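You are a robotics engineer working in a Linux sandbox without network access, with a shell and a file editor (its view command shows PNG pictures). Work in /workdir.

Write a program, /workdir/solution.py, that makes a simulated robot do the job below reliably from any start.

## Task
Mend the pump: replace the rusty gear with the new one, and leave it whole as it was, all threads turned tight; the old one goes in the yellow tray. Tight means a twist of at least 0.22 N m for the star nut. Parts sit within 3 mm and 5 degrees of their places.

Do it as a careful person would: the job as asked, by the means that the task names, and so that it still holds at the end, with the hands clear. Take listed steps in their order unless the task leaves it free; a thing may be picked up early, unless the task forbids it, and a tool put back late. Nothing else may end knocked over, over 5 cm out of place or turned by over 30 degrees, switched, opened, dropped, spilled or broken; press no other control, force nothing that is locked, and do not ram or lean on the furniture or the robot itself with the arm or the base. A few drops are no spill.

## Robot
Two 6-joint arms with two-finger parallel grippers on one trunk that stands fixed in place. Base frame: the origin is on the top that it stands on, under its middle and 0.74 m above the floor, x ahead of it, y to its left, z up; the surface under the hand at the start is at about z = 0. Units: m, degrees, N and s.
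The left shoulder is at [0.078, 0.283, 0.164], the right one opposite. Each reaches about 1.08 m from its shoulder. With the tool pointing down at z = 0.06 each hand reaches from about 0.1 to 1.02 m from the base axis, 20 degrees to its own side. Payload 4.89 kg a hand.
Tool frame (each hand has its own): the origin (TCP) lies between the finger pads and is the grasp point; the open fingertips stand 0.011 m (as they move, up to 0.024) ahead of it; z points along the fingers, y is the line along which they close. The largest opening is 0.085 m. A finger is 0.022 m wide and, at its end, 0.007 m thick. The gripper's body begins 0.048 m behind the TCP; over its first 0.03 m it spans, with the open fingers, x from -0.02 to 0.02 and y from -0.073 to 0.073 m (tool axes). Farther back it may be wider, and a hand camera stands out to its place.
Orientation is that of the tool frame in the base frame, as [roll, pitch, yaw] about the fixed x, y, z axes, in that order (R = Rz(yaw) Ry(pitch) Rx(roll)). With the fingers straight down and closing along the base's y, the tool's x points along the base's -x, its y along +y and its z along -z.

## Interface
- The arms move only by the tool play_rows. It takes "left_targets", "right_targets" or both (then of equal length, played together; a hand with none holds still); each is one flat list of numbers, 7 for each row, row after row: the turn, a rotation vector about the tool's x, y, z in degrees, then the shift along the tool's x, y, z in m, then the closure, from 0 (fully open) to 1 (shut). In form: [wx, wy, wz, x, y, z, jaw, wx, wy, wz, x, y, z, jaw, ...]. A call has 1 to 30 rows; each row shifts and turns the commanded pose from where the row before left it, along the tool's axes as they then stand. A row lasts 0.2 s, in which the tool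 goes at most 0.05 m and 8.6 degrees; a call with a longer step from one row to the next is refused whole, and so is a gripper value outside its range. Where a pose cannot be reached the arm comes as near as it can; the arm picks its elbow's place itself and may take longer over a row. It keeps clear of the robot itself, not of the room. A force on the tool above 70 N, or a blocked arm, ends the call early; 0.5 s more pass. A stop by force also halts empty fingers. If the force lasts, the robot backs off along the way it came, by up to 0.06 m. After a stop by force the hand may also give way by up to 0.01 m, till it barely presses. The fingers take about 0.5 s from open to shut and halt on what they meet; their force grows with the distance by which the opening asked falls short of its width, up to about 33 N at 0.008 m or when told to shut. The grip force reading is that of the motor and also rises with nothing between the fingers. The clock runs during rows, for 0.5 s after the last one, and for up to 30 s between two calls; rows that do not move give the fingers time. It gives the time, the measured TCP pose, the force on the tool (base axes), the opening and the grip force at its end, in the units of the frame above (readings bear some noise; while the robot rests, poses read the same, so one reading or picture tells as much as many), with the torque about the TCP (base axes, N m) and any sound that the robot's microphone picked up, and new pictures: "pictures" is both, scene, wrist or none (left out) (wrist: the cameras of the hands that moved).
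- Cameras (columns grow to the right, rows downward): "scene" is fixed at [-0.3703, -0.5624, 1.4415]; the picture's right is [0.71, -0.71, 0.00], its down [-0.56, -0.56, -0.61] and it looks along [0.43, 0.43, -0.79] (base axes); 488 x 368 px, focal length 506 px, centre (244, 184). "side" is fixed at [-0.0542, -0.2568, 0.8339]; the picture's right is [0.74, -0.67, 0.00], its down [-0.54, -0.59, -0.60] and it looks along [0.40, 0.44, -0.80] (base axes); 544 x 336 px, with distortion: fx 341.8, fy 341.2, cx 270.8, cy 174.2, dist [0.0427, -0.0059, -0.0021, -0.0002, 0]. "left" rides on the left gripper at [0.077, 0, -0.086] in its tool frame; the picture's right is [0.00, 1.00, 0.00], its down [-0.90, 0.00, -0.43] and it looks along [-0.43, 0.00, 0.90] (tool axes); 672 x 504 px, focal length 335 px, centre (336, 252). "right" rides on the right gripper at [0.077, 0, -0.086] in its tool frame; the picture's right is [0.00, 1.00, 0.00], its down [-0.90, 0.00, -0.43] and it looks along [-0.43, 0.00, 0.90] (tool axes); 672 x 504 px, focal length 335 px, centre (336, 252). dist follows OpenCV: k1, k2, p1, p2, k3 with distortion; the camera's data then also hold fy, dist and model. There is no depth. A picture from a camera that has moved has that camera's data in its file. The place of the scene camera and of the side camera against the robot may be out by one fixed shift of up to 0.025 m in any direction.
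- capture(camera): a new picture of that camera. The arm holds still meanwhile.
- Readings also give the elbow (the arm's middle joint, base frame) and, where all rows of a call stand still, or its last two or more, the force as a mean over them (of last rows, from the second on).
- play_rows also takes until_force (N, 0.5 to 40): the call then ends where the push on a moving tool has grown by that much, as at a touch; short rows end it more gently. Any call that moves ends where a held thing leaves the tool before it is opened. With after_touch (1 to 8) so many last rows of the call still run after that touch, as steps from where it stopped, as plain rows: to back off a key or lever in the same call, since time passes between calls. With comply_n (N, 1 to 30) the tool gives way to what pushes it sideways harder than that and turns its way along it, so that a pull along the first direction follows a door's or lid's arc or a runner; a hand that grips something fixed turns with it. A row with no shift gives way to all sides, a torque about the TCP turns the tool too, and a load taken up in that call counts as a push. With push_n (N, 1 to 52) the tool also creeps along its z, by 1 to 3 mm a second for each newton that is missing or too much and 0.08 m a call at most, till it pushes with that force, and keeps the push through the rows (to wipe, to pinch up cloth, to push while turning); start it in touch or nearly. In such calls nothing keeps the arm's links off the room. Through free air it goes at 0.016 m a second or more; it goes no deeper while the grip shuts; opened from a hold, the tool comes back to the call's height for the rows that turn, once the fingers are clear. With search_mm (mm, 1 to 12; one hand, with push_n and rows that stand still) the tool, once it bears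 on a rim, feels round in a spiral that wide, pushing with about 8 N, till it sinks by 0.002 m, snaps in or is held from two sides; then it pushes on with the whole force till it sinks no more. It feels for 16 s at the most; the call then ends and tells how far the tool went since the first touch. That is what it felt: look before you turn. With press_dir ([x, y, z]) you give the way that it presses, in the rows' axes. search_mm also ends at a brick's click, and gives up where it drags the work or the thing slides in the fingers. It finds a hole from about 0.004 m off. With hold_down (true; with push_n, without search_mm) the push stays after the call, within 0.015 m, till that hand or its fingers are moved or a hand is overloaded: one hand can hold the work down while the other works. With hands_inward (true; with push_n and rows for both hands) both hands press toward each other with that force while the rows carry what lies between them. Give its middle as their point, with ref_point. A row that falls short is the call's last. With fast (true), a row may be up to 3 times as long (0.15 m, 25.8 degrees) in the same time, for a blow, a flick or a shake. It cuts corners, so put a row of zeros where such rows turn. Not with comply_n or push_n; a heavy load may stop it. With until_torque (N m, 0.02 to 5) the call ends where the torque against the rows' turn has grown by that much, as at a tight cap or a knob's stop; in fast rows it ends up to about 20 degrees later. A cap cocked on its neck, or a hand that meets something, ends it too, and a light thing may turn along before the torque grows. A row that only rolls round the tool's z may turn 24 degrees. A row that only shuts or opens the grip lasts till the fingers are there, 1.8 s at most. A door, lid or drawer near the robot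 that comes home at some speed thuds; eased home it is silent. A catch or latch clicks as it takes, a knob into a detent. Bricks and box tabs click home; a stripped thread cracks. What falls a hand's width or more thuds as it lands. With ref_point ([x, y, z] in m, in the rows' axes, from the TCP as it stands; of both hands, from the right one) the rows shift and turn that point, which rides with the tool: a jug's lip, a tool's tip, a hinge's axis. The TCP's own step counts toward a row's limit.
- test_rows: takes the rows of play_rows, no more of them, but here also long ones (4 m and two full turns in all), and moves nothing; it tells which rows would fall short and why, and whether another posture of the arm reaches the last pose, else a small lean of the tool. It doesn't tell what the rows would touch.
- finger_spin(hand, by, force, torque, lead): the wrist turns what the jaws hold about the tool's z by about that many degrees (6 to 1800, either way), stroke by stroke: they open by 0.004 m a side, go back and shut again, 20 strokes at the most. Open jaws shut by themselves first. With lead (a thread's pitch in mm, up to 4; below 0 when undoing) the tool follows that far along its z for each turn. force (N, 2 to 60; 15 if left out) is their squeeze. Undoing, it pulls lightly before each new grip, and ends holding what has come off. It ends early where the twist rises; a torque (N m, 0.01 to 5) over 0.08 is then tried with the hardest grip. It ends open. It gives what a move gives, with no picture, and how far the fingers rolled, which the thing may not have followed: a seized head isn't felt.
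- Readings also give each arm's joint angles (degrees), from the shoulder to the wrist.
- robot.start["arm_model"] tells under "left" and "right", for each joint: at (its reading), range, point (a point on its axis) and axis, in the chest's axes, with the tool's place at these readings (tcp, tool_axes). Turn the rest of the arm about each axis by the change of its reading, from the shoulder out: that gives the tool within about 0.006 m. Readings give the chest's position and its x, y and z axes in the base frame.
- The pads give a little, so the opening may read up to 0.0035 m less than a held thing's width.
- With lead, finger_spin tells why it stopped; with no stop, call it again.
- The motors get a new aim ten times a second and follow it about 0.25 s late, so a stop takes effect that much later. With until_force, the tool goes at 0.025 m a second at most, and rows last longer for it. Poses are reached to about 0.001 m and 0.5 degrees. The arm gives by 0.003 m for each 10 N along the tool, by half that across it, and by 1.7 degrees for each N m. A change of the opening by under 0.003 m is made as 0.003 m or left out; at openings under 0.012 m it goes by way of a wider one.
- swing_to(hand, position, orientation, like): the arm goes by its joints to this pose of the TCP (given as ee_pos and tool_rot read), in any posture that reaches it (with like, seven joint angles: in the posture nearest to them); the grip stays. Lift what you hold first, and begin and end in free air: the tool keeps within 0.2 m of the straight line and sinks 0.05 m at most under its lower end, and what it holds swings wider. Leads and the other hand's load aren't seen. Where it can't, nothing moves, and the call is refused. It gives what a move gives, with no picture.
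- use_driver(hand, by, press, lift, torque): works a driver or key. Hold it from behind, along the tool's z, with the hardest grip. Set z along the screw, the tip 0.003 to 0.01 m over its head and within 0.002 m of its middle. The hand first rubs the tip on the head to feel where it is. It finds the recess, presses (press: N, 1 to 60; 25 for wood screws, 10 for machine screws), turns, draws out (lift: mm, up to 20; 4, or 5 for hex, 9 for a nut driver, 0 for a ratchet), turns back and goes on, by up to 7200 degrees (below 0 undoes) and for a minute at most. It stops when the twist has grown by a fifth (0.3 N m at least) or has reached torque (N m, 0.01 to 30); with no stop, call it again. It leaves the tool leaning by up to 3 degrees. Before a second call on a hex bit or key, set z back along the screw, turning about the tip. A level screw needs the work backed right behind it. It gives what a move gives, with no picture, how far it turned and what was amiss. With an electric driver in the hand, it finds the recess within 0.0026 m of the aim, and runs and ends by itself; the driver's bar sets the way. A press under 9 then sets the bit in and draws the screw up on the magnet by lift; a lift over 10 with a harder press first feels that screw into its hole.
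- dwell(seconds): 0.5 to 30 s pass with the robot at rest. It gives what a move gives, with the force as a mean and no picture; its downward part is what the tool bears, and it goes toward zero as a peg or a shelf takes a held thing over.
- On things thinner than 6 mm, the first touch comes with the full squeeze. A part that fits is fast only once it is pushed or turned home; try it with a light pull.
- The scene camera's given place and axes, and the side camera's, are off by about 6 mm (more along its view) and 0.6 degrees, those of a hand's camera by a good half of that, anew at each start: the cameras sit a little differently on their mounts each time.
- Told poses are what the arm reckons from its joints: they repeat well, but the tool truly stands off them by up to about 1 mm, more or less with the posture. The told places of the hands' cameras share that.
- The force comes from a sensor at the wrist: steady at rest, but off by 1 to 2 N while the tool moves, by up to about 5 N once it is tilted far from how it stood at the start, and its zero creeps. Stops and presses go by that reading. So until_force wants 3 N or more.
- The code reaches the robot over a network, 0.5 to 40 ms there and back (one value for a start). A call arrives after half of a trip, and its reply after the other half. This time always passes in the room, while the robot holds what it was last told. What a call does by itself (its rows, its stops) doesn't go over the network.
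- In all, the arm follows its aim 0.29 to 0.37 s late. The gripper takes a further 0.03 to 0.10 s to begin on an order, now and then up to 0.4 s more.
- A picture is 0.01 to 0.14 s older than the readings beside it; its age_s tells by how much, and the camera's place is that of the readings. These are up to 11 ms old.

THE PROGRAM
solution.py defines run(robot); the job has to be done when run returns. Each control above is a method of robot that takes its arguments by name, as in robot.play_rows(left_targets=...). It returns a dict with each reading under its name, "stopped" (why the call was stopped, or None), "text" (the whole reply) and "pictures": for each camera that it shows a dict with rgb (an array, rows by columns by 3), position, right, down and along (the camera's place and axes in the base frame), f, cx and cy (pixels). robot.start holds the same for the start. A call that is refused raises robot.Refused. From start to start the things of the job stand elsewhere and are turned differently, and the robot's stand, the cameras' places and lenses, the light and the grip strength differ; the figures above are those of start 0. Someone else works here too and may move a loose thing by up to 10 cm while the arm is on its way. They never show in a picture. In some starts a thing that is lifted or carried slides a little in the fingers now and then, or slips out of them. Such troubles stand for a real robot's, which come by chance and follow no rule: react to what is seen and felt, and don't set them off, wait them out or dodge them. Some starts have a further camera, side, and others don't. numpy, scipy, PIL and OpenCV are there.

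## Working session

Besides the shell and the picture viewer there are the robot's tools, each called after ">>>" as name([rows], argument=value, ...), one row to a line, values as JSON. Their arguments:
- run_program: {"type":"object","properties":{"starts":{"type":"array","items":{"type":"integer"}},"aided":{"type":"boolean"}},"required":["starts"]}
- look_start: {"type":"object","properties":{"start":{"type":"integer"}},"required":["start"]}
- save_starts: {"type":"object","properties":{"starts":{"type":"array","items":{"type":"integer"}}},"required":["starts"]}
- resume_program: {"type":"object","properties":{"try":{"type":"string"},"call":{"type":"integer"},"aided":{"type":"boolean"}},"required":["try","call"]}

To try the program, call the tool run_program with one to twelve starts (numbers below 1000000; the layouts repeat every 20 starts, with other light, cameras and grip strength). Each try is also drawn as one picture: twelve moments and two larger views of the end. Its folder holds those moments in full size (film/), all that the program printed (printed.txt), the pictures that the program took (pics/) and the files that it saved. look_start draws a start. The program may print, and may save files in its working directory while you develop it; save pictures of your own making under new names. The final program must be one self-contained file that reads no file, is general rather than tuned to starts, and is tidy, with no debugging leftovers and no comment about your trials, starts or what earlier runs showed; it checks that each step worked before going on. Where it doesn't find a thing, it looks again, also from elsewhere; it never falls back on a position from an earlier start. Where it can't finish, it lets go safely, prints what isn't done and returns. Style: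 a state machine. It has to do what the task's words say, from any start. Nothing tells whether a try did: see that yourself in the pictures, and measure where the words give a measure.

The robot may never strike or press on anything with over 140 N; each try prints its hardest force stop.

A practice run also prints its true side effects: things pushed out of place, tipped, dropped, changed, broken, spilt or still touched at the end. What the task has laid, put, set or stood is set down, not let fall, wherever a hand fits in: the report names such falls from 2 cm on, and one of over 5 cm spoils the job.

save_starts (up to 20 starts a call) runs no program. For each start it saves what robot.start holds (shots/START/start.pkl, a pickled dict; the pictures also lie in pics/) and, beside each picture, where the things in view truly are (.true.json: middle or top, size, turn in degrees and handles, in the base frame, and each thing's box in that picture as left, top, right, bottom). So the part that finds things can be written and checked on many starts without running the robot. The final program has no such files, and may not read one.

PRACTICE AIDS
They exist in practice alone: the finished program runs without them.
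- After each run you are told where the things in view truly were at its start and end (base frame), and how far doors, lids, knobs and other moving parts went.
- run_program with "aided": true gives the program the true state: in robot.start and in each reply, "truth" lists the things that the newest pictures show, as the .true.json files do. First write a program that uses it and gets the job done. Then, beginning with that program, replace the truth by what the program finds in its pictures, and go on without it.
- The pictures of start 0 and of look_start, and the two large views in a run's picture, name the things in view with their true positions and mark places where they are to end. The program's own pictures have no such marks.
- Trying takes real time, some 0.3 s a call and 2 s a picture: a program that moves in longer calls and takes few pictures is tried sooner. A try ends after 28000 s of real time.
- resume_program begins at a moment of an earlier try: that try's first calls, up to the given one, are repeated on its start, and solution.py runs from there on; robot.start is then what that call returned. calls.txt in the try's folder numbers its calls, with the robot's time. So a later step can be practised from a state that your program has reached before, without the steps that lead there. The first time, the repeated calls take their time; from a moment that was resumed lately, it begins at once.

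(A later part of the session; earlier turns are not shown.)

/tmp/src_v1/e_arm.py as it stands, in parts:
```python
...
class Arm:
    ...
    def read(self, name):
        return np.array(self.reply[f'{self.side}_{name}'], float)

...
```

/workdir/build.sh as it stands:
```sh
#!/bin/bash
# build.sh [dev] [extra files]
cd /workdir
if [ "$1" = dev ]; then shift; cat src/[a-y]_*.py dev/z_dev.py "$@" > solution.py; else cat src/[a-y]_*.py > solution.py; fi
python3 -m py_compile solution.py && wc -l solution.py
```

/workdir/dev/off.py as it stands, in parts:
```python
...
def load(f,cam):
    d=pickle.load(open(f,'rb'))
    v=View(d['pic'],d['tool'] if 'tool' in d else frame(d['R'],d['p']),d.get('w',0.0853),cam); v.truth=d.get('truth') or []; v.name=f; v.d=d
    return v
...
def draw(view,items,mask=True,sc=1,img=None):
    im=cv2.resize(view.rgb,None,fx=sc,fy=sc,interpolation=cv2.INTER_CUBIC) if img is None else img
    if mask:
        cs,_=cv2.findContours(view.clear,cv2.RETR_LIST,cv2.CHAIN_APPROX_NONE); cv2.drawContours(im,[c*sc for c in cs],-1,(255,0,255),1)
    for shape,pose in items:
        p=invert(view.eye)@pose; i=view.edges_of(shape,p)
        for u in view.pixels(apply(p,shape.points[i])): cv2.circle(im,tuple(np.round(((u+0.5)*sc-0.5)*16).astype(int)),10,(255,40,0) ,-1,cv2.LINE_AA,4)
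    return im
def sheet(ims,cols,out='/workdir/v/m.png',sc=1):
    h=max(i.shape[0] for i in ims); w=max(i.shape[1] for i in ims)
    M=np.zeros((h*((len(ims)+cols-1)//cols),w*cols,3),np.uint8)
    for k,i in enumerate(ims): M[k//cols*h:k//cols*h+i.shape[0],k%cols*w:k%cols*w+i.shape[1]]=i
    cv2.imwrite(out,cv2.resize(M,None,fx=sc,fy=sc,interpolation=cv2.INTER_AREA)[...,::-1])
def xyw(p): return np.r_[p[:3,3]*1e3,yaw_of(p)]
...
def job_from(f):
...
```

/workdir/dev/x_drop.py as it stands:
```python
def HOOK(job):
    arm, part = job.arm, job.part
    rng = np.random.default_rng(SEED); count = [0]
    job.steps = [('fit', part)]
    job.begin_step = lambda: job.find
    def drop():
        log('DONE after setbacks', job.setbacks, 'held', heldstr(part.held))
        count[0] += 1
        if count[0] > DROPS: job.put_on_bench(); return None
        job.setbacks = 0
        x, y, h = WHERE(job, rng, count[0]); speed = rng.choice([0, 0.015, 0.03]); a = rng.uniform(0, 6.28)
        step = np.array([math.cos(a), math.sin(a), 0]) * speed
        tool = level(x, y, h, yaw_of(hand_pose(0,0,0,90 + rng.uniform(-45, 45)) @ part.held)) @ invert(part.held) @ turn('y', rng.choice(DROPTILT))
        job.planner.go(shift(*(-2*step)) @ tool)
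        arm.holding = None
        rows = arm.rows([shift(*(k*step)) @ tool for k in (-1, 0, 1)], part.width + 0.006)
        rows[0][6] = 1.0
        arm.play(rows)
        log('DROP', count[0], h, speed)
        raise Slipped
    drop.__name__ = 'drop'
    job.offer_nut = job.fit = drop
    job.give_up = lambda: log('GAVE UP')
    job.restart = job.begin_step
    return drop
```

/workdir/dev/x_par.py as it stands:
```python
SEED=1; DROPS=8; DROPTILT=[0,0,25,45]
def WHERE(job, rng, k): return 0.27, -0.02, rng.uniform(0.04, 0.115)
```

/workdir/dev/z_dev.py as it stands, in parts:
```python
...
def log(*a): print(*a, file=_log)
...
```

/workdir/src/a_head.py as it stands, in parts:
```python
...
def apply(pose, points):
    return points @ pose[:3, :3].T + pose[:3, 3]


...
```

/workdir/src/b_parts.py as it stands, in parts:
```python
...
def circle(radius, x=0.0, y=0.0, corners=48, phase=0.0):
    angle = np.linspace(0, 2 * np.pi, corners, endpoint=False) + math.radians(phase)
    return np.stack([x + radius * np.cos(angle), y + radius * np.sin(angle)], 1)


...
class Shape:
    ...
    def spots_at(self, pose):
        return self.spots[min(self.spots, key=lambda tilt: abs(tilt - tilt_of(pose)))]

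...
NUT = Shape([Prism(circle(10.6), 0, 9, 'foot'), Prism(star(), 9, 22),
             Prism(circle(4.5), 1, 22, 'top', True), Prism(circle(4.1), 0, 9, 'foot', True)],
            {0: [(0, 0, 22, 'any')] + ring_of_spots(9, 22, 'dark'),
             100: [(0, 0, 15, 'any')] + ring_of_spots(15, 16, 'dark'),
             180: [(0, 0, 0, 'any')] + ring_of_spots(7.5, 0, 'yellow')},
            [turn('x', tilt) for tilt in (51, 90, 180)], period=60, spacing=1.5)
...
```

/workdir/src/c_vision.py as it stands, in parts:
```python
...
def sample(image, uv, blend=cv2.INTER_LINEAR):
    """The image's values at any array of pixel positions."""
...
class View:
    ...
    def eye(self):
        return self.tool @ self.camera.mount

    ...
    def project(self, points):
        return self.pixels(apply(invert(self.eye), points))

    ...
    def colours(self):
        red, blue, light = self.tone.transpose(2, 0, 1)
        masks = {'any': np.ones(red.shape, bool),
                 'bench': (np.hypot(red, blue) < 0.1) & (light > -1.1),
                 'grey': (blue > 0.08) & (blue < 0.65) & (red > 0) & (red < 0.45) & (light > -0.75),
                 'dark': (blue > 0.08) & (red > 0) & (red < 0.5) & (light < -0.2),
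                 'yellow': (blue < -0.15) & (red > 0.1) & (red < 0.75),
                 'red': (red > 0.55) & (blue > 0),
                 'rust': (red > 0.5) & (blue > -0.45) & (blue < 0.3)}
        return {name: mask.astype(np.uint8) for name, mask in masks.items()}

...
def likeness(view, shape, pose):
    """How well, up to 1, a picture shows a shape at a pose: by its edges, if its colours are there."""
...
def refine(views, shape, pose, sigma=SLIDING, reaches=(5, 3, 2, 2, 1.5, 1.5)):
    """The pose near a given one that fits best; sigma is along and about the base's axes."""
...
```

```bash
cd /workdir; head -60 runs/022_start24/log.txt | cut -c1-220
```

```text
DONE after setbacks 0 held [ -0.1  -0.2 -34.5   0.    0.1]
    play 16  [233.  -67.3 113.5 130.6  45.1] e [0.1 0.  0.2] F [-0.8 -0.2  1.3] Mz 0.08 w 35.5  
    play 3  [288.3   3.3 112.8 130.3  44.9] e [ 0.  -0.2 -0. ] F [-0.5  0.   1.5] Mz 0.05 w 41.6  
DROP 1 0.07838662185251927 0.03
== recover ('fit', 'front star nut')  clock 185 real 20 cpu 5 call 3
    play 2  [288.1   2.9 138.6 130.4  44.8] e [-0.1 -0.4  0.2] F [-0.4  0.4  1.2] Mz 0.00 w 41.6  
    play 1  [288.2   3.  138.5 130.4  44.9] e [-0.  -0.3  0.1] F [-0.3  0.4  1.7] Mz 0.00 w 84.0  
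== find ('fit', 'front star nut')  clock 187 real 22 cpu 5 call 5
    play 11  [304.  -15.  170.8  90.1   0.2] e [-0.1  0.1  0.5] F [-0.4 -0.4 -0.1] Mz 0.00 w 84.0  
  look 1 [304.  -15.  170.8  90.1   0.2] w 84.0
    play 15  [ 304.2  -14.6  199.6 -179.9    0.2] e [-0.1  0.4 -0.3] F [-0.4 -0.1 -0.4] Mz -0.01 w 84.0  
  look 2 [ 304.2  -14.6  199.6 -179.9    0.2] w 84.0
    tumbled 15s 0.37 [ 268.  121.   78. -112.   49.] | 0.36 [ 264.  126.   84. -108.   50.] | 0.29 [238. 149.  73.  30.  41.] | 0.25 [223. 129.  78. 103.  86.]
    sight_tumbled front star nut False True [304.3 -15.1   7.5 130.3  44.9] mid [299.2  -9.2  15.2] true [0.304, -0.142, 0.019] -162.0 51
    play 26  [304.4 -14.6 199.9  -0.1   0.1] e [ 0.1  0.4 -0.1] F [-0.4 -0.3 -0.4] Mz 0.00 w 84.0  
  look 3 [304.4 -14.6 199.9  -0.1   0.1] w 84.0
    tumbled 21s 0.66 [ 312. -146.   10. -115.   51.] | 0.30 [ 309. -138.   31. -113.   57.] | 0.27 [ 298. -131.   23.    2.    8.] | 0.22 [218. 126. 108.  84.  91.]
    sight_tumbled front star nut True True [ 312.  -146.4   10.5  125.1   50.6] mid [ 304.3 -142.8   17.5] true [0.304, -0.142, 0.019] -162.0 51
== reach ('fit', 'front star nut')  clock 215 real 86 cpu 42 call 14
    play 26  [ 289.8 -136.    86.   154.8   40. ] e [ 0.2 -0.1  0.1] F [0.2 0.9 1.6] Mz -0.05 w 59.3  
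== grasp ('fit', 'front star nut')  clock 242 real 101 cpu 42 call 16
  look 4 [ 289.8 -136.    86.   154.8   40. ] w 59.3
    shows_at front star nut False [ 312.  -146.4   10.5  125.1   50.6] 0.38 true [0.304, -0.142, 0.019] -162.0 51
!!  Setback the front star nut is no longer where it was [ 289.8 -136.    86.   155.5  140. ]
== recover ('fit', 'front star nut')  clock 242 real 102 cpu 42 call 17
    play 3  [ 289.5 -136.1  137.1  154.8   40. ] e [-0.1 -0.2  0.6] F [0.  0.8 1.6] Mz -0.06 w 59.3  
    play 1  [ 289.5 -136.1  137.1  154.8   40. ] e [-0.1 -0.2  0.6] F [-0.2  0.7  1.6] Mz -0.04 w 84.0  
== find ('fit', 'front star nut')  clock 245 real 104 cpu 42 call 19
    play 13  [ 311.9 -146.2  170.4   90.     0.2] e [-0.1  0.1  0.3] F [-0.7  0.1 -0.4] Mz -0.01 w 84.0  
  look 5 [ 311.9 -146.2  170.4   90.     0.2] w 84.0
    play 15  [ 312.1 -145.9  199.6  179.8    0.2] e [ 0.1  0.4 -0.3] F [-0.6 -0.6  0. ] Mz 0.01 w 84.0  
  look 6 [ 312.1 -145.9  199.6  179.8    0.2] w 84.0
    tumbled 18s 0.20 [ 309. -147.   19.  -54.  178.] | 0.20 [ 296. -133.   19.   39.   93.] | 0.18 [ 327. -155.   37. -136.   87.] | 0.16 [ 293. -141.   30.   55.   93.]
    sight_tumbled front star nut False True [ 312.  -146.4   10.5  125.1   50.6] mid [ 304.3 -142.8   17.5] true [0.304, -0.142, 0.019] -162.0 51
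    play 26  [ 312.1 -146.   199.5    0.3    0.2] e [ 0.1  0.3 -0.4] F [-0.1  0.   0.2] Mz -0.01 w 84.0  
  look 7 [ 312.1 -146.   199.5    0.3    0.2] w 84.0
    tumbled 24s 0.75 [ 312. -146.   11. -114.   52.] | 0.49 [ 472. -173.   76.   -6.   91.] | 0.46 [ 461. -193.   79.  179.   90.] | 0.42 [ 462. -193.   90.  169.   90.]
    sight_tumbled front star nut True True [ 311.9 -145.6   11.3  125.7   51.6] mid [ 304.1 -142.    18.1] true [0.304, -0.142, 0.019] -162.0 51
== reach ('fit', 'front star nut')  clock 275 real 168 cpu 84 call 28
    play 26  [ 288.9 -134.9   86.6  155.7   40. ] e [-0.2  0.2 -0. ] F [0.  0.8 2. ] Mz -0.03 w 59.3  
== grasp ('fit', 'front star nut')  clock 305 real 185 cpu 84 call 30
  look 8 [ 288.9 -134.9   86.6  155.7   40. ] w 59.3
    shows_at front star nut False [ 311.9 -145.6   11.3  125.7   51.6] 0.46 true [0.304, -0.142, 0.019] -162.0 51
!!  Setback the front star nut is no longer where it was [ 288.9 -134.9   86.6  155.7  140. ]
== recover ('fit', 'front star nut')  clock 305 real 186 cpu 84 call 31
    play 3  [ 288.9 -135.1  136.9  155.7   39.9] e [-0.1 -0.   0.5] F [0.8 0.7 1.8] Mz -0.08 w 59.3  
    play 1  [ 288.9 -135.1  136.8  155.7   39.9] e [-0.1 -0.   0.4] F [0.5 0.8 1.8] Mz -0.06 w 84.0  
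== find ('fit', 'front star nut')  clock 308 real 188 cpu 84 call 33
    play 13  [ 311.4 -145.3  169.9   90.3    0.1] e [-0.4  0.2 -0.1] F [-0.1  0.4 -0.4] Mz 0.02 w 84.0  
  look 9 [ 311.4 -145.3  169.9   90.3    0.1] w 84.0
    play 15  [ 312.2 -145.   199.5  179.8    0.3] e [ 0.2  0.5 -0.4] F [-0.6 -0.3 -0.6] Mz 0.01 w 84.0  
  look 10 [ 312.2 -145.   199.5  179.8    0.3] w 84.0
    tumbled 17s 0.20 [ 293. -141.   29.   59.   92.] | 0.19 [ 361. -191.   25.   64.  168.] | 0.18 [ 327. -153.   36. -126.   90.] | 0.18 [ 295. -131.   18.   49.   95.]
    sight_tumbled front star nut False True [ 311.9 -145.6   11.3  125.7   51.6] mid [ 304.1 -142.    18.1] true [0.304, -0.142, 0.019] -162.0 51
    play 26  [ 312.2 -145.2  200.     0.2    0.1] e [0.3 0.3 0. ] F [-0.4  0.1  0.1] Mz 0.00 w 84.0  
  look 11 [ 312.2 -145.2  200.     0.2    0.1] w 84.0
    tumbled 26s 0.74 [ 312. -146.   12. -114.   51.] | 0.47 [ 471. -173.   78.   -6.   91.] | 0.42 [ 463. -194.   79.  174.   90.] | 0.40 [ 461. -193.   91.  172.   90.]
    sight_tumbled front star nut True True [ 311.7 -145.8   11.7  125.7   51.5] mid [ 303.9 -142.1   18.5] true [0.304, -0.142, 0.019] -162.0 51
== reach ('fit', 'front star nut')  clock 337 real 259 cpu 127 call 42
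    play 26  [ 289.2 -134.7   87.5  155.1   39.9] e [0.2 0.4 0.4] F [1.1 1.1 2.6] Mz -0.11 w 59.3  
```

```bash
cd /workdir/dev; cat > t16.py <<'E'
from off import *
run=sys.argv[1]; job=job_from(glob.glob(run+'/st%03d_*.pk'%int(sys.argv[2]))[0])
part=[p for p in job.parts if sys.argv[3] in p.name][0]
ims=[]
for n in sys.argv[4:]:
    v=load(run+'/v%03d.pkl'%int(n),job.camera)
    pose=refine([v],part.shape,part.pose)
    c=v.project(apply(pose,np.array([0,0,part.shape.height/2]))).astype(int); R=int(part.shape.radius*2.2*v.focal/np.linalg.norm(v.eye[:3,3]-pose[:3,3]))
    im=draw(v,[(part.shape,pose)],sc=3); raw=cv2.resize(v.rgb,None,fx=3,fy=3,interpolation=cv2.INTER_CUBIC)
    hits=[]
    for s,col in part.shape.spots_at(pose):
        u=v.project(apply(pose,s)); hit=sample(v.colours[col],u,cv2.INTER_NEAREST); hits.append(np.round(sample(v.tone,u),2)); cv2.circle(im,tuple((u*3).astype(int)),4,(0,255,0) if hit else (0,0,255),-1)
    print(n,xyw(pose),'%.2f'%likeness(v,part.shape,pose),np.array(hits).tolist() if os.environ.get('T') else '')
    for i in (im,raw):
        i=cv2.copyMakeBorder(i,600,600,600,600,cv2.BORDER_CONSTANT)
        ims.append(cv2.resize(i[600+3*(c[1]-R):600+3*(c[1]+R),600+3*(c[0]-R):600+3*(c[0]+R)],(300,300)))
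sheet(ims[::2]+ims[1::2],len(ims)//2)
E
T=1 python3 t16.py ../runs/022_start24 16 front 3 4 5 6 | sed 's/000000[0-9]*//g; s/999999[0-9]*//g'
```

```text
3 [ 312.13 -146.37   10.45  125.28] 0.91 [[0.25, -0.01, -1.090000033378601], [0.09, 0.2, -1.0], [0.1, 0.20, -0.99], [0.09, 0.21, -0.93], [0.10, 0.21, -0.9200000166893005], [0.1, 0.2, -0.9100000262260437], [0.1, 0.17, -0.93]]
4 [ 311.98 -145.69   10.36  125.25] 0.48 [[0.21, -0.00, -1.12], [0.23, -0.03, -1.12], [0.21, -0.01, -1.12], [0.18, 0.02, -1.059999942779541], [0.11, 0.15, -1.2100000381469727], [0.11, 0.14, -1.1699999570846558], [0.21, -0.02, -1.059999942779541]]
5 [ 311.64 -145.23   10.41  125.44] 0.68 [[0.23, -0.10, -0.8600000143051147], [0.2, -0.09, -1.3300000429153442], [0.27000001072883606, -0.21, -0.8], [0.15, 0.09, -0.9800000190734863], [0.10, 0.17, -1.059999942779541], [0.09, 0.23, -1.1], [0.23, -0.17, -0.87]]
6 [ 311.54 -145.48   10.43  125.38] 0.45 [[0.17, 0.07, -0.8899999856948853], [0.28, -0.28, -0.7799999713897705], [0.27000001072883606, -0.28, -0.8399999737739563], [0.23, -0.07, -0.87], [0.1, 0.23, -1.0199999809265137], [0.11, 0.21, -1.0199999809265137], [0.15, 0.01, -1.12]]
```

View /workdir/v/m.png

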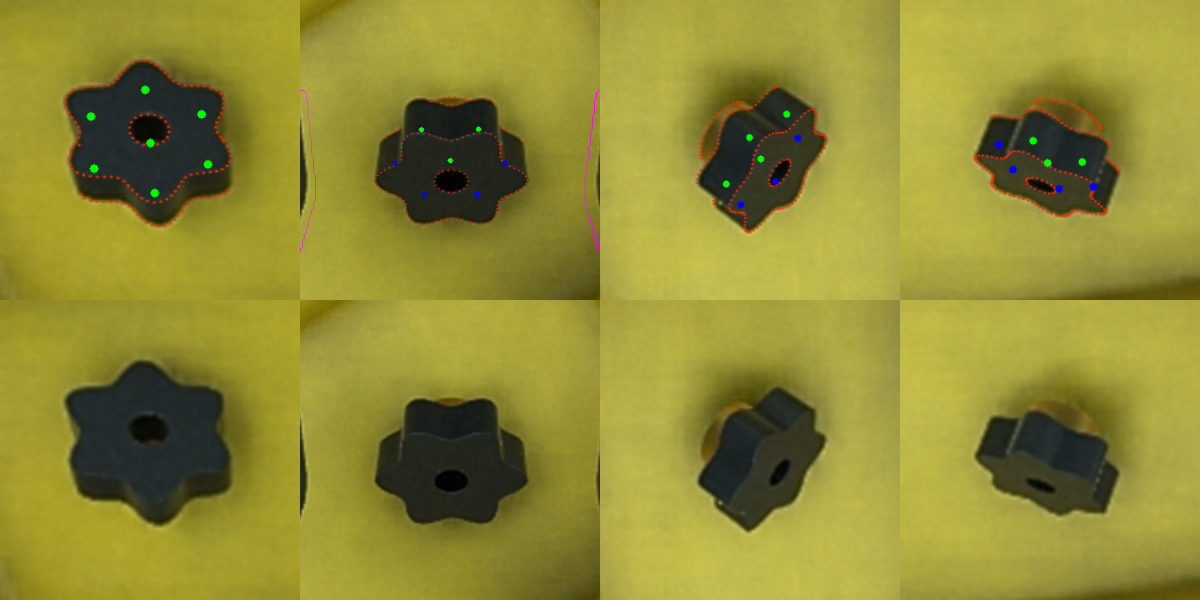

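```bash
cd /workdir; python3 - <<'E'
p='src/c_vision.py'; s=open(p).read()
s=s.replace("""'dark': (blue > 0.08) & (red > 0) & (red < 0.5) & (light < -0.2),""","""'dark': (red > 0) & (red < 0.5) & ((blue > 0.08) & (light < -0.2) | (red > 0.12) & (light < -0.7)),""")
open(p,'w').write(s)
E
cd dev;  python3 t16.py ../runs/022_start24 16 front 3 4 5 6; cd ..; ./build.sh dev dev/x_resume.py dev/x_par.py dev/x_drop.py
```

```text
3 [ 312.13 -146.37   10.45  125.28] 0.91 
4 [ 311.98 -145.69   10.36  125.25] 0.87 
5 [ 311.64 -145.23   10.41  125.44] 0.82 
6 [ 311.54 -145.48   10.43  125.38] 0.81 
1740 solution.py
```

>>> resume_program(try="019_start24", call=86, aided=true)

```text
start 24: the program ran to its end; ended at 1078 s after 283 calls; force stops 0; side effects: none; picture: runs/023_start24/film.png
truly, at the start (base frame, m): drive gear middle [0.245, 0.118, 0.063], turned -90.0 degrees; new gear middle [0.368, 0.074, 0.02], turned -41.0 degrees; bearing plate middle [0.245, 0.1, 0.055], turned -90.0 degrees; pump cover middle [0.245, 0.1, 0.069], turned -90.0 degrees; star nut middle [0.245, 0.151, 0.089], turned -90.0 degrees; star nut middle [0.245, 0.049, 0.089], turned -90.0 degrees; yellow tray top [0.301, -0.129, 0.004], turned -82.0 degrees; repair tool box lid middle [0.589, -0.33, 0.167], turned to -0.0 degrees (shut 0.0, open 105.0); repair tool box middle [0.59, -0.33, 0.062], turned -90.0 degrees; leaflet middle [0.525, 0.19, 0.133], turned -92.0 degrees; worn parts tray middle [0.301, -0.129, 0.013], turned -82.0 degrees
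truly, at the end (base frame, m): drive gear middle [0.245, 0.118, 0.063], turned -90.0 degrees; new gear middle [0.368, 0.074, 0.02], turned -41.0 degrees; bearing plate middle [0.245, 0.1, 0.055], turned -90.0 degrees; pump cover middle [0.245, 0.1, 0.069], turned -90.0 degrees; star nut middle [0.245, 0.151, 0.089], turned -90.0 degrees; star nut middle [0.239, -0.023, 0.018], turned 107.0 degrees; yellow tray top [0.301, -0.13, 0.004], turned -81.0 degrees; worn parts tray middle [0.301, -0.13, 0.013], turned -81.0 degrees; leaflet middle [0.525, 0.19, 0.133], turned -92.0 degrees
truly, parts that move: repair tool box lid turns from 0 (shut) to 105 (open) degrees: -0 at the start, -0 to -0 on the way, -0 at the end
drop: the front star nut slipped out of the fingers
drop: the arm fell short
recover: the arm fell short
drop: the front star nut slipped out of the fingers
drop: the front star nut slipped out of the fingers
drop: the front star nut slipped out of the fingers
drop: the front star nut slipped out of the fingers
drop: the front star nut slipped out of the fingers
drop: the front star nut slipped out of the fingers
grasp: the front star nut is no longer where it was
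grasp: the front star nut is no longer where it was
grasp: the front star nut is no longer where it was
grasp: the front star nut is no longer where it was
grasp: the front star nut is no longer where it was
grasp: the front star nut is no longer where it was
grasp: the front star nut is no longer where it was
```

```bash
cd /workdir; cat > dev/brief.sh <<'E'
#!/bin/bash
grep -E '^(DONE|DROP|!!|== (dislodge|lift|give)|GAVE|END|Trace|    sight_tumbled|    tumbled)|shows_at .* False' $1/log.txt | cut -c1-170
E
chmod +x dev/brief.sh; dev/brief.sh runs/023_start24 | head -75; grep -n -B8 -A3 'fell short' runs/023_start24/log.txt | cut -c1-200
```

```text
DONE after setbacks 0 held [ -0.1  -0.2 -34.5   0.    0.1]
DROP 1 0.07838662185251927 0.03
    tumbled 26s 0.34 [ 280. -158.   39.  -79.   55.] | 0.31 [ 277. -143.   39.  -76.   54.] | 0.29 [ 276. -131.   40.  -82.   55.] | 0.29 [ 299. -129.   78.  -78.   56.]
    sight_tumbled front star nut False True [305.  -15.1   7.5 130.4  45. ] mid [299.9  -9.1  15.3] true [0.245, 0.151, 0.089] -90.0 0
    tumbled 22s 0.30 [244. 135.  65.  29.   2.] | 0.27 [249. 137.  88. -86.  89.] | 0.24 [218. 125. 103.  86.  91.] | 0.23 [450.  11.  43.   5.   5.]
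    sight_tumbled front star nut False True [305.  -15.1   7.5 130.4  45. ] mid [299.9  -9.1  15.3] true [0.245, 0.151, 0.089] -90.0 0
    tumbled 15s 0.36 [447.  -4.  20.  10.  98.] | 0.35 [ 262.  -79.   31. -106.   59.] | 0.29 [447.  21.  36.  96.  49.] | 0.27 [450.  -7.  39.   2.  93.]
    sight_tumbled front star nut False True [305.  -15.1   7.5 130.4  45. ] mid [299.9  -9.1  15.3] true [0.245, 0.151, 0.089] -90.0 0
    tumbled 18s 0.27 [450.  61.  35.  69.  48.] | 0.25 [455.  86.  27.  47.  49.] | 0.23 [463.  13.  33.  49.  16.] | 0.21 [446.  31.  60.  60.  52.]
    sight_tumbled front star nut False True [305.  -15.1   7.5 130.4  45. ] mid [299.9  -9.1  15.3] true [0.245, 0.151, 0.089] -90.0 0
    tumbled 21s 0.89 [118.  35.  -2.  13.   0.] | 0.54 [ 23. -45.  63. 180.  83.] | 0.42 [474. 137.  80. -99.  90.] | 0.42 [ 52.  23.  28. -78.  52.]
    sight_tumbled front star nut True False [118.9  35.3  -0.7 132.9   0. ] mid [118.9  35.3  10.3] true [0.119, 0.035, 0.011] -167.0 0
== lift ('fit', 'front star nut')  clock 334 real 303 cpu 113 call 31
DONE after setbacks 1 held [  0.8  -0.1 -34.4 -59.6   0.1]
!!  Setback the arm fell short [ 241.5   32.3  138.  -151.2  179.8]
    shows_at new gear False [368.6  73.7  -0.3  18.8   0. ] 0.32 true [0.368, 0.074, 0.02] -41.0 0
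== lift ('fit', 'front star nut')  clock 360 real 361 cpu 115 call 53
DONE after setbacks 2 held [  0.3  -0.  -34.5 -60.    0.2]
DROP 3 0.08121952657547947 0.0
    tumbled 28s 0.80 [270. -21.   0.  37.   1.] | 0.33 [ 274. -140.   39.  -86.   62.] | 0.32 [ 263. -143.   14.  -85.   62.] | 0.31 [264. -97.  31. -77.  62.]
    sight_tumbled front star nut True False [269.9 -20.4  -0.4  36.6   0. ] mid [269.9 -20.4  10.6] true [0.27, -0.02, 0.011] 97.0 0
== lift ('fit', 'front star nut')  clock 410 real 467 cpu 144 call 72
DONE after setbacks 1 held [  0.1  -0.2 -33.4 -60.1   0.4]
DROP 4 0.06472987873743191 0.015
    tumbled 26s 0.84 [268.  -9.  -1.   6.   0.] | 0.38 [ 269. -141.   29.  -84.   63.] | 0.34 [278. -10.  20.   3.  11.] | 0.31 [225. 119.  79. 127.  87.]
    sight_tumbled front star nut True False [267.9  -9.   -0.6   6.4   0. ] mid [267.9  -9.   10.4] true [0.268, -0.009, 0.011] 67.0 0
== lift ('fit', 'front star nut')  clock 461 real 564 cpu 171 call 91
DONE after setbacks 1 held [  0.2  -0.1 -33.5 -60.2   0.2]
DROP 5 0.05005312729353736 0.015
    tumbled 28s 0.86 [242.  -9.  21. -49. 179.] | 0.34 [249.  -9.  38. 136. 175.] | 0.32 [ 261. -142.   11.  -80.   60.] | 0.31 [281. -99.  64. -82.  61.]
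    sight_tumbled front star nut True True [242.3  -9.2  21.2  11.2 179.4] mid [242.3  -9.3  10.2] true [0.242, -0.009, 0.011] 124.0 180
== lift ('fit', 'front star nut')  clock 512 real 670 cpu 201 call 110
    tumbled 32s 0.85 [246. 151.  77.  30.   0.] | 0.73 [140. 144.  16.  45.  90.] | 0.72 [140. 144.  17.  45.  90.] | 0.57 [ 161.  123.   15. -135.   90.]
    sight_tumbled front star nut True True [139.6 144.4  15.8 105.   90.1] mid [147.4 136.6  15.7] true [0.147, 0.137, 0.018] -135.0 90
    shows_at front star nut False [138.7 145.2  16.  105.3  90. ] 0.37 true [0.147, 0.137, 0.018] -135.0 90
== lift ('fit', 'front star nut')  clock 574 real 801 cpu 235 call 133
    tumbled 33s 0.88 [133. 152.  -1.  45.   2.] | 0.82 [246. 151.  77.  30.   0.] | 0.41 [124. 148.  19. 106.  43.] | 0.38 [243. 150.  62.  31.   8.]
    sight_tumbled front star nut True False [133.2 152.   -0.6 104.6   0. ] mid [133.2 152.   10.4] true [0.133, 0.152, 0.011] -75.0 0
== lift ('fit', 'front star nut')  clock 635 real 903 cpu 271 call 156
DONE after setbacks 2.0 held [  0.2  -0.1 -34.6   0.1   0.1]
DROP 6 0.09627735044725395 0.0
    tumbled 29s 0.85 [270. -20.  -1.  13.   1.] | 0.39 [ 263. -139.   14.  -79.   62.] | 0.34 [264. -99.  29. -81.  62.] | 0.33 [278. -20.  16.  12.   6.]
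    sight_tumbled front star nut True False [270.4 -19.9  -0.6 133.3   0. ] mid [270.4 -19.9  10.4] true [0.27, -0.02, 0.011] -47.0 0
== lift ('fit', 'front star nut')  clock 688 real 986 cpu 301 call 175
DONE after setbacks 1 held [ -0.1  -0.  -34.5  60.    0.2]
DROP 7 0.11212428952478401 0.0
    tumbled 23s 0.86 [226. -23.  -0.  15.   0.] | 0.54 [211. -19.   6.  74.  45.] | 0.38 [216. -22.  24.  74.  55.] | 0.32 [ 260.  109.   88. -113.   55.]
    sight_tumbled front star nut True False [226.1 -22.5  -0.5 135.4   0. ] mid [226.1 -22.5  10.5] true [0.226, -0.022, 0.011] -45.0 0
== lift ('fit', 'front star nut')  clock 734 real 1057 cpu 326 call 194
DONE after setbacks 1 held [ -0.   -0.1 -33.2  59.9   0.1]
DROP 8 0.052048900658134514 0.0
    tumbled 21s 0.30 [  98.  -37.   62. -128.   52.] | 0.25 [247. -20.   9.  53.   8.] | 0.24 [ 106.  -31.   65. -122.   55.] | 0.21 [237.  98.  95. 122.  92.]
    sight_tumbled front star nut False True [256.6 -38.7   6.9 115.4  44.9] mid [261.  -32.3  14.7] true [0.239, -0.023, 0.018] 107.0 90
    tumbled 22s 0.86 [250. -19.  16. -72.  90.] | 0.69 [220. -29.  16. 106.  90.] | 0.36 [ 422. -169.   73.  155.   90.] | 0.32 [322. -66.  25. 110.  53.]
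    sight_tumbled front star nut True True [249.7 -19.5  16.4 168.1  90.3] mid [239.2 -22.7  16.4] true [0.239, -0.023, 0.018] 107.0 90
    shows_at front star nut False [249.7 -19.5  16.4 168.1  90.3] 0.00 true [0.239, -0.023, 0.018] 107.0 90
!!  Setback the front star nut is no longer where it was [218.5 -28.8  80.5  17.4 149.8]
    tumbled 24s 0.79 [250. -20.  17. -72.  90.] | 0.38 [246. -20.   8. -73.  50.] | 0.36 [225. -29.   8. 107.  49.] | 0.28 [247. -22.  12.  45.   5.]
    sight_tumbled front star nut True True [250.  -19.7  17.3 167.9  89.9] mid [239.5 -23.   17.3] true [0.239, -0.023, 0.018] 107.0 90
    shows_at front star nut False [250.  -19.7  17.3 167.9  89.9] 0.24 true [0.239, -0.023, 0.018] 107.0 90
!!  Setback the front star nut is no longer where it was [219.3 -28.8  80.7  17.7 149.9]
    tumbled 24s 0.80 [250. -20.  17. -73.  90.] | 0.27 [245. -22.  10.  45.   2.] | 0.24 [225. 118.  80. 125.  89.] | 0.23 [237. 100.  96. 120.  91.]
    sight_tumbled front star nut True True [249.8 -19.6  16.6 167.3  89.9] mid [239.3 -22.9  16.7] true [0.239, -0.023, 0.018] 107.0 90
    shows_at front star nut False [249.8 -19.6  16.6 167.3  89.9] 0.00 true [0.239, -0.023, 0.018] 107.0 90
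!!  Setback the front star nut is no longer where it was [219.6 -28.6  80.   17.1 149.9]
    tumbled 22s 0.80 [250. -20.  16. -72.  90.] | 0.34 [246. -20.   7. -73.  50.] | 0.29 [244. -21.  10.  48.   4.] | 0.28 [246. 132.  73.  31.   7.]
    sight_tumbled front star nut True True [249.9 -19.6  16.1 167.7  90.1] mid [239.4 -22.9  16.1] true [0.239, -0.023, 0.018] 107.0 90
    shows_at front star nut False [249.9 -19.6  16.1 167.7  90.1] 0.00 true [0.239, -0.023, 0.018] 107.0 90
!!  Setback the front star nut is no longer where it was [219.7 -28.8  79.6  18.  150.1]
    tumbled 20s 0.30 [ 272. -143.   38.  -82.   65.] | 0.28 [247. 132.  74.  31.   9.] | 0.27 [247. -22.  13.  46.   4.] | 0.25 [237. -28.   5.  27.   2.]
    sight_tumbled front star nut False True [249.9 -19.6  16.1 167.7  90.1] mid [239.4 -22.9  16.1] true [0.239, -0.023, 0.018] 107.0 90
    tumbled 19s 0.83 [250. -19.  16. -73.  90.] | 0.68 [220. -29.  16. 107.  90.] | 0.37 [320. -67.  31.  85.  54.] | 0.24 [327. -80.  24.  94.  54.]
    sight_tumbled front star nut True True [249.7 -19.4  16.4 167.5  89.9] mid [239.2 -22.7  16.4] true [0.239, -0.023, 0.018] 107.0 90
    shows_at front star nut False [249.7 -19.4  16.4 167.5  89.9] 0.00 true [0.239, -0.023, 0.018] 107.0 90
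!!  Setback the front star nut is no longer where it was [219.6 -28.5  79.6  17.5 150. ]
40-    play 1  [ 120.    36.1   33.5 -167.1    0.1] e [0.4 0.7 0.6] F [-0.4 -0.2  0. ] Mz 0.02 w 35.5  
41-  look 9 [ 120.    36.1   33.5 -167.1    0.1] w 35.5
42-    shows_at front star nut True [119.2  35.9  -0.9 133.3   0. ] 0.77 true [0.119, 0.036, 0.011] -167.0 1
43-== lift ('fit', 'front star nut')  clock 334 real 303 cpu 113 call 31
44-DONE after setbacks 1 held [  0.8  -0.1 -34.4 -59.6   0.1]
45-    play 21  [242.   32.4 109.5  81.9   0.3] e [0. 0. 0.] F [-4.7 -6.5 30. ] Mz 0.04 w 35.5  
46-== recover ('fit', 'front star nut')  clock 339 real 315 cpu 113 call 33
47-    play 3  [241.5  32.3 138.   81.9   0.2] e [0. 0. 0.] F [-0.4  0.6 -0.4] Mz -0.01 w 35.5  
48:!!  Setback the arm fell short [ 241.5   32.3  138.  -151.2  179.8]
49-== recover ('fit', 'front star nut')  clock 340 real 318 cpu 113 call 34
50-    play 2  [241.4  32.5 149.5  81.9   0.2] e [-0.   0.1  0. ] F [ 0.   0.  -0.7] Mz 0.00 w 35.5  
51-    play 7  [185.1 -36.5  93.9  89.7   0.3] e [-0.  -0.2 -0.1] F [-0.3  0.2 -0.4] Mz 0.01 w 35.5  
```

```bash
cd /workdir; grep -n -A12 'DROP 8' runs/023_start24/log.txt | head -3; awk '/DROP 8/{f=1} f' runs/023_start24/log.txt | grep -B1 'shows_at' | head -6;  grep -B1 'shows_at front star nut False \[138' runs/023_start24/log.txt; grep -B25 -A12 'shows_at front star nut False \[138' runs/023_start24/log.txt | cut -c1-170; ls runs/023_start24/*grasp.pk
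```

```text
278:DROP 8 0.052048900658134514 0.0
279-== recover ('fit', 'front star nut')  clock 739 real 1066 cpu 326 call 197
280-    play 3  [269.8 -20.1 137.9  55.4  45.1] e [-0.1 -0.1 -0.3] F [-1.9 -1.5 -0.9] Mz 0.07 w 41.6  
  look 55 [218.5 -28.8  80.5  17.   30.2] w 45.6
    shows_at front star nut False [249.7 -19.5  16.4 168.1  90.3] 0.00 true [0.239, -0.023, 0.018] 107.0 90
--
  look 58 [219.3 -28.8  80.7  17.3  30.1] w 58.7
    shows_at front star nut False [250.  -19.7  17.3 167.9  89.9] 0.24 true [0.239, -0.023, 0.018] 107.0 90
--
  look 35 [154.6 130.1  29.9 135.    0.3] w 40.9
    shows_at front star nut False [138.7 145.2  16.  105.3  90. ] 0.37 true [0.147, 0.137, 0.018] -135.0 90
    play 22  [138.6 146.4  86.9 134.8  57.9] e [ 0.3 -0.2 -0. ] F [-0.4  0.3  2.5] Mz 0.03 w 40.9  
  look 30 [138.6 146.4  86.9 134.8  57.9] w 40.9
    in hand 0.73 [  6.2  -0.1  -7.4 -30.7 149.4] -> [  6.3  -0.2  -7.4 -30.8 149.4]
    play 10 {'until_force': 4} [137.9 146.7  39.  134.8  57.9] e [-0.2  0.1  0. ] F [0.4 0.6 2.4] Mz -0.05 w 40.9  
    play 11 {'until_force': 4} [138.  146.6  27.8 134.7  58. ] e [-0.1  0.1 -0. ] F [0.  0.6 4. ] Mz -0.01 w 40.9 row 9 (right hand): the force on the tool changed by as 
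    play 1  [138.  146.6  27.7 134.7  58. ] e [-0.1  0.1 -0.1] F [-0.2  0.5  3.2] Mz 0.01 w 58.7  
    play 4  [138.7 146.6 134.7 135.1  58. ] e [0.4 0.  0.3] F [-0.5  0.9  2.3] Mz -0.02 w 58.7  
== find ('fit', 'front star nut')  clock 528 real 703 cpu 202 call 119
    play 13  [139.9 144.6 169.7  89.9   0.3] e [-0.3 -0.  -0.3] F [-0.1  0.  -0.7] Mz 0.00 w 58.7  
  look 31 [139.9 144.6 169.7  89.9   0.3] w 58.7
    play 15  [140.4 144.7 199.6 179.9   0.2] e [ 0.1  0.  -0.3] F [-0.1  0.1 -0.1] Mz 0.00 w 58.7  
  look 32 [140.4 144.7 199.6 179.9   0.2] w 58.7
    tumbled 32s 0.85 [246. 151.  77.  30.   0.] | 0.73 [140. 144.  16.  45.  90.] | 0.72 [140. 144.  17.  45.  90.] | 0.57 [ 161.  123.   15. -135.   90.]
    sight_tumbled front star nut True True [139.6 144.4  15.8 105.   90.1] mid [147.4 136.6  15.7] true [0.147, 0.137, 0.018] -135.0 90
== reach ('fit', 'front star nut')  clock 535 real 751 cpu 234 call 125
    play 11  [155.4 128.9  80.7 135.    0.3] e [0.2 0.1 0.3] F [ 0.1 -0.1 -0.2] Mz 0.01 w 58.7  
== grasp ('fit', 'front star nut')  clock 568 real 788 cpu 235 call 127
  look 33 [155.4 128.9  80.7 135.    0.3] w 58.7
    shows_at front star nut True [138.9 145.1  15.7 105.1  90.1] 0.93 true [0.147, 0.137, 0.018] -135.0 90
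    play 2  [154.6 130.   75.5 135.    0.3] e [0.1 0.4 0.1] F [-0.3  0.1 -0.4] Mz 0.01 w 58.7  
    play 12 {'until_force': 5} [154.6 130.   29.6 135.    0.3] e [ 0.1  0.4 -0.6] F [0.2 0.  0.1] Mz 0.00 w 58.7  
  look 34 [154.6 130.   29.6 135.    0.3] w 58.7
    shows_at front star nut True [138.7 145.2  16.  105.3  90. ] 0.72 true [0.147, 0.137, 0.018] -135.0 90
    play 1  [154.6 130.1  29.9 135.    0.3] e [ 0.1  0.5 -0.3] F [0.5 0.1 0.7] Mz 0.01 w 40.9  
  look 35 [154.6 130.1  29.9 135.    0.3] w 40.9
    shows_at front star nut False [138.7 145.2  16.  105.3  90. ] 0.37 true [0.147, 0.137, 0.018] -135.0 90
== lift ('fit', 'front star nut')  clock 574 real 801 cpu 235 call 133
== recover ('fit', 'front star nut')  clock 574 real 801 cpu 235 call 133
    play 5  [154.4 129.2 146.2 135.    0.3] e [-0.1 -0.4 -0.3] F [-0.5 -0.2 -0.9] Mz -0.01 w 40.9  
    out of reach 3 10 [125.9 114.8  30.9  90.   58. ]
    play 12  [140.4 145.   90.6 135.1  58.1] e [-0.1 -0.  -0.3] F [0.3 0.6 2.3] Mz -0.05 w 40.9  
  look 36 [140.4 145.   90.6 135.1  58.1] w 40.9
    shows_at new gear True [369.   73.8  -0.5   4.    0. ] 0.61 true [0.368, 0.074, 0.02] -41.0 0
    sight new gear True [369.   73.8  -0.5   4.    0. ] 0.61 true [0.368, 0.074, 0.02] -41.0 0
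    in hand 0.88 [ 21.9   0.5 -13.9 -29.4  89.9] -> [ 22.   -0.  -14.3 -29.5  89. ]
    play 10 {'until_force': 4} [140.7 144.8  43.1 135.1  57.1] e [ 0.2  0.1 -0.1] F [0.3 0.1 2. ] Mz -0.01 w 40.9  
    play 10 {'until_force': 4} [141.  145.   29.8 135.1  57.1] e [ 0.6  0.3 -0. ] F [0.  0.5 3.2] Mz -0.01 w 40.9 row 9 (right hand): the force on the tool changed by as 
    play 1  [141.  145.   29.7 135.1  57.1] e [ 0.6  0.3 -0.1] F [-0.1  0.2  2.4] Mz 0.03 w 58.3  
runs/023_start24/st025_grasp.pk
runs/023_start24/st047_grasp.pk
runs/023_start24/st066_grasp.pk
runs/023_start24/st085_grasp.pk
runs/023_start24/st104_grasp.pk
runs/023_start24/st127_grasp.pk
runs/023_start24/st150_grasp.pk
runs/023_start24/st169_grasp.pk
runs/023_start24/st188_grasp.pk
runs/023_start24/st210_grasp.pk
runs/023_start24/st221_grasp.pk
runs/023_start24/st232_grasp.pk
runs/023_start24/st243_grasp.pk
runs/023_start24/st257_grasp.pk
runs/023_start24/st268_grasp.pk
runs/023_start24/st282_grasp.pk
```

```bash
cd /workdir/dev; python3 - <<'E'
from off import *
run='../runs/023_start24'; job=job_from(run+'/st210_grasp.pk'); part=job.nuts[0]
sheet([draw(load(run+'/v%03d.pkl'%n,job.camera),[(NUT,part.pose)]) for n in (54,55)],2)
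E
```

```text
(no output)
```

View /workdir/v/m.png

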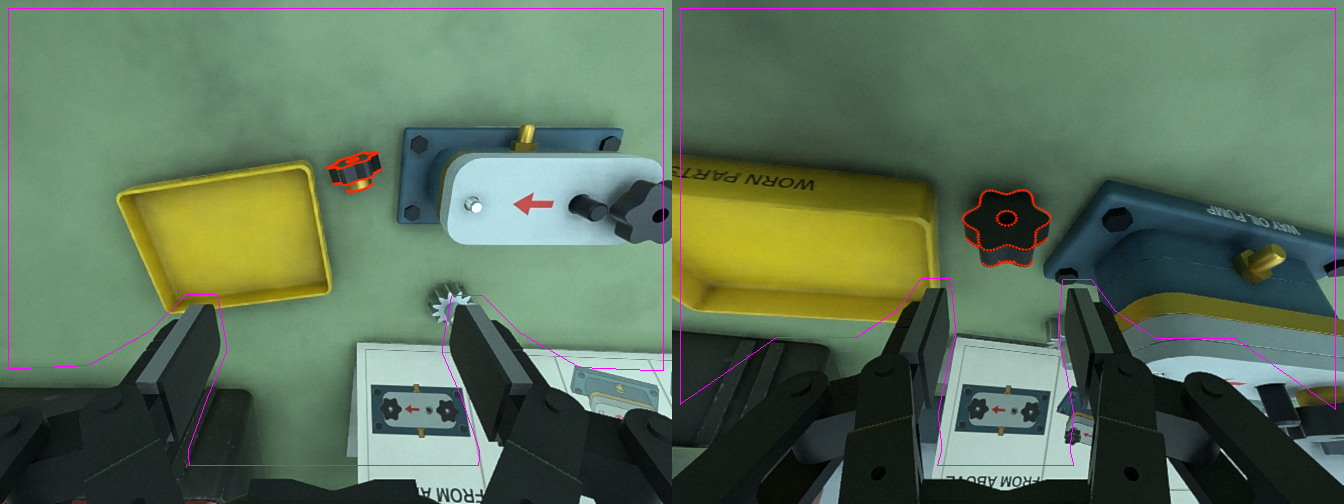

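```bash
cd /workdir/dev; sed -i 's/hits.append(np.round(sample(v.tone,u),2))/hits.append([round(float(t),2) for t in sample(v.tone,u)])/' t16.py; T=1 python3 t16.py ../runs/023_start24 210 front 53 54 55 58; T=1 python3 t16.py ../runs/023_start24 127 front 33 34 35
```

```text
53 [249.7  -19.37  16.41 168.45] 0.71 [[0.12, 0.15, -0.87], [0.3, -0.44, -0.47], [0.21, -0.31, -1.29], [0.09, 0.17, -0.77], [0.09, 0.22, -0.52], [0.08, 0.26, -0.68], [0.04, 0.22, -0.9]]
54 [249.83 -19.49  16.41 168.08] 0.82 [[0.08, 0.27, -0.66], [0.03, 0.13, -0.71], [0.04, 0.14, -0.62], [0.15, 0.12, -0.99], [0.09, 0.26, -0.49], [0.08, 0.26, -0.62], [-0.0, 0.29, -1.24]]
55 [250.88 -19.5   16.47 167.37] 0.00 [[-0.01, 0.04, -1.38], [-0.05, 0.05, -1.43], [-0.06, 0.03, -1.48], [-0.02, 0.03, -1.37], [-0.01, 0.13, -1.18], [-0.02, 0.09, -1.23], [-0.04, 0.05, -1.39]]
58 [251.17 -19.46  16.53 167.47] 0.26 [[-0.01, 0.08, -1.37], [-0.03, 0.07, -1.43], [-0.05, 0.03, -1.43], [-0.01, 0.05, -1.35], [-0.0, 0.13, -1.18], [-0.01, 0.14, -1.22], [-0.03, 0.05, -1.39]]
33 [138.86 145.07  15.72 105.12] 0.93 [[-0.03, 0.03, -1.32], [0.09, 0.24, -0.66], [0.09, 0.25, -0.68], [0.03, 0.21, -0.97], [-0.04, 0.0, -1.31], [-0.04, -0.01, -1.34], [0.04, 0.21, -0.99]]
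34 [138.72 145.14  16.04 105.27] 0.72 [[-0.05, 0.05, -1.45], [0.09, 0.25, -0.69], [0.09, 0.25, -0.78], [-0.02, 0.09, -1.33], [-0.02, 0.03, -1.47], [-0.05, 0.03, -1.52], [0.02, 0.14, -1.19]]
35 [138.99 145.55  15.96 105.36] 0.46 [[-0.05, 0.05, -1.47], [0.09, 0.24, -0.77], [0.09, 0.26, -0.82], [-0.04, 0.09, -1.64], [-0.04, 0.03, -1.52], [-0.07, 0.02, -1.52], [-0.07, 0.1, -1.76]]
```

```bash
cd /workdir; python3 - <<'E'
p='src/c_vision.py'; s=open(p).read()
s=s.replace("""'dark': (red > 0) & (red < 0.5) & ((blue > 0.08) & (light < -0.2) | (red > 0.12) & (light < -0.7)),""","""'dark': (red < 0.5) & ((light < -0.7) | (blue > 0.08) & (red > 0) & (light < -0.2)),""")
open(p,'w').write(s)
E
cd dev; python3 t16.py ../runs/023_start24 210 front 53 54 55 58; cd ..
python3 dev/mkresume.py runs/019_start24/st214_fit.pk
cat > dev/x_par.py <<'E'
SEED=2; DROPS=8; DROPTILT=[0,25,45,58]
def WHERE(job, rng, k):
    if k in (3, 6): return job.tray.pose[0,3], job.tray.pose[1,3], 0.07
    return 0.39, 0.03, rng.uniform(0.05, 0.115)
E
./build.sh dev dev/x_resume.py dev/x_par.py dev/x_drop.py; cd dev; python3 - <<'E'
from off import *
job=job_from('../runs/019_start24/st214_fit.pk')
for t in job.planner.things: print(t.name,t.place,xyw(t.pose))
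E
```

```text
53 [249.7  -19.37  16.41 168.45] 0.71 
54 [249.83 -19.49  16.41 168.08] 0.82 
55 [250.88 -19.5   16.47 167.37] 0.92 
58 [251.17 -19.46  16.53 167.47] 0.92 
214 fit
1742 solution.py
pump bench [245.35  99.53  -0.55 -90.01]
tray bench [ 301.16 -129.32   -0.9    98.46]
front star nut bench [185.49 -35.28  -0.56  89.89]
rear star nut bench [ 170.51 -110.26   -0.54   89.99]
cover bench [140.39 204.3   -0.64 -89.91]
bearing plate bench [260.64 279.11  -0.95 -44.81]
rusty gear bench [ 301.65 -128.49    3.46  -75.21]
new gear hand [368.14  73.74  -0.28  18.56]
```

>>> resume_program(try="019_start24", call=214, aided=true)

```text
start 24: the program ran to its end; ended at 591 s after 75 calls; force stops 4, the hardest at 70 N; side effects: pump leaflet is still touched; picture: runs/024_start24/film.png
truly, at the start (base frame, m): drive gear middle [0.245, 0.118, 0.063], turned -90.0 degrees; new gear middle [0.368, 0.074, 0.02], turned -41.0 degrees; bearing plate middle [0.245, 0.1, 0.055], turned -90.0 degrees; pump cover middle [0.245, 0.1, 0.069], turned -90.0 degrees; star nut middle [0.245, 0.151, 0.089], turned -90.0 degrees; star nut middle [0.245, 0.049, 0.089], turned -90.0 degrees; yellow tray top [0.301, -0.129, 0.004], turned -82.0 degrees; repair tool box lid middle [0.589, -0.33, 0.167], turned to -0.0 degrees (shut 0.0, open 105.0); repair tool box middle [0.59, -0.33, 0.062], turned -90.0 degrees; leaflet middle [0.525, 0.19, 0.133], turned -92.0 degrees; worn parts tray middle [0.301, -0.129, 0.013], turned -82.0 degrees
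truly, at the end (base frame, m): drive gear middle [0.245, 0.118, 0.063], turned -90.0 degrees; new gear middle [0.398, 0.105, 0.017], turned 80.0 degrees; bearing plate middle [0.26, 0.279, 0.005], turned -45.0 degrees; pump cover middle [0.14, 0.205, 0.009], turned -90.0 degrees; star nut middle [0.17, -0.11, 0.011], turned 150.0 degrees; star nut middle [0.185, -0.035, 0.011], turned -30.0 degrees; leaflet middle [0.617, 0.258, 0.133], turned -90.0 degrees; repair tool box lid middle [0.589, -0.33, 0.167], turned to -0.0 degrees (shut 0.0, open 105.0); worn parts tray middle [0.301, -0.129, 0.013], turned -82.0 degrees; repair tool box middle [0.59, -0.33, 0.062], turned -90.0 degrees
truly, parts that move: repair tool box lid turns from 0 (shut) to 105 (open) degrees: -0 at the start, -0 to -0 on the way, -0 at the end
drop: the new gear slipped out of the fingers
reach: stopped in row 22 (right hand): the force on the tool passed its limit at 70 N (the readings are from after the stop); the commanded pose is now the measured one
grasp: the new gear is no longer where it was
grasp: the new gear is no longer where it was
find: the arm fell short
reach: stopped in row 17 (right hand): the force on the tool passed its limit at 70 N (the readings are from after the stop); the commanded pose is now the measured one
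reach: stopped in row 30 (right hand): the force on the tool passed its limit at 70 N (the readings are from after the stop); the commanded pose is now the measured one
reach: stopped in row 18 (right hand): the force on the tool passed its limit at 70 N (the readings are from after the stop); the commanded pose is now the measured one
```

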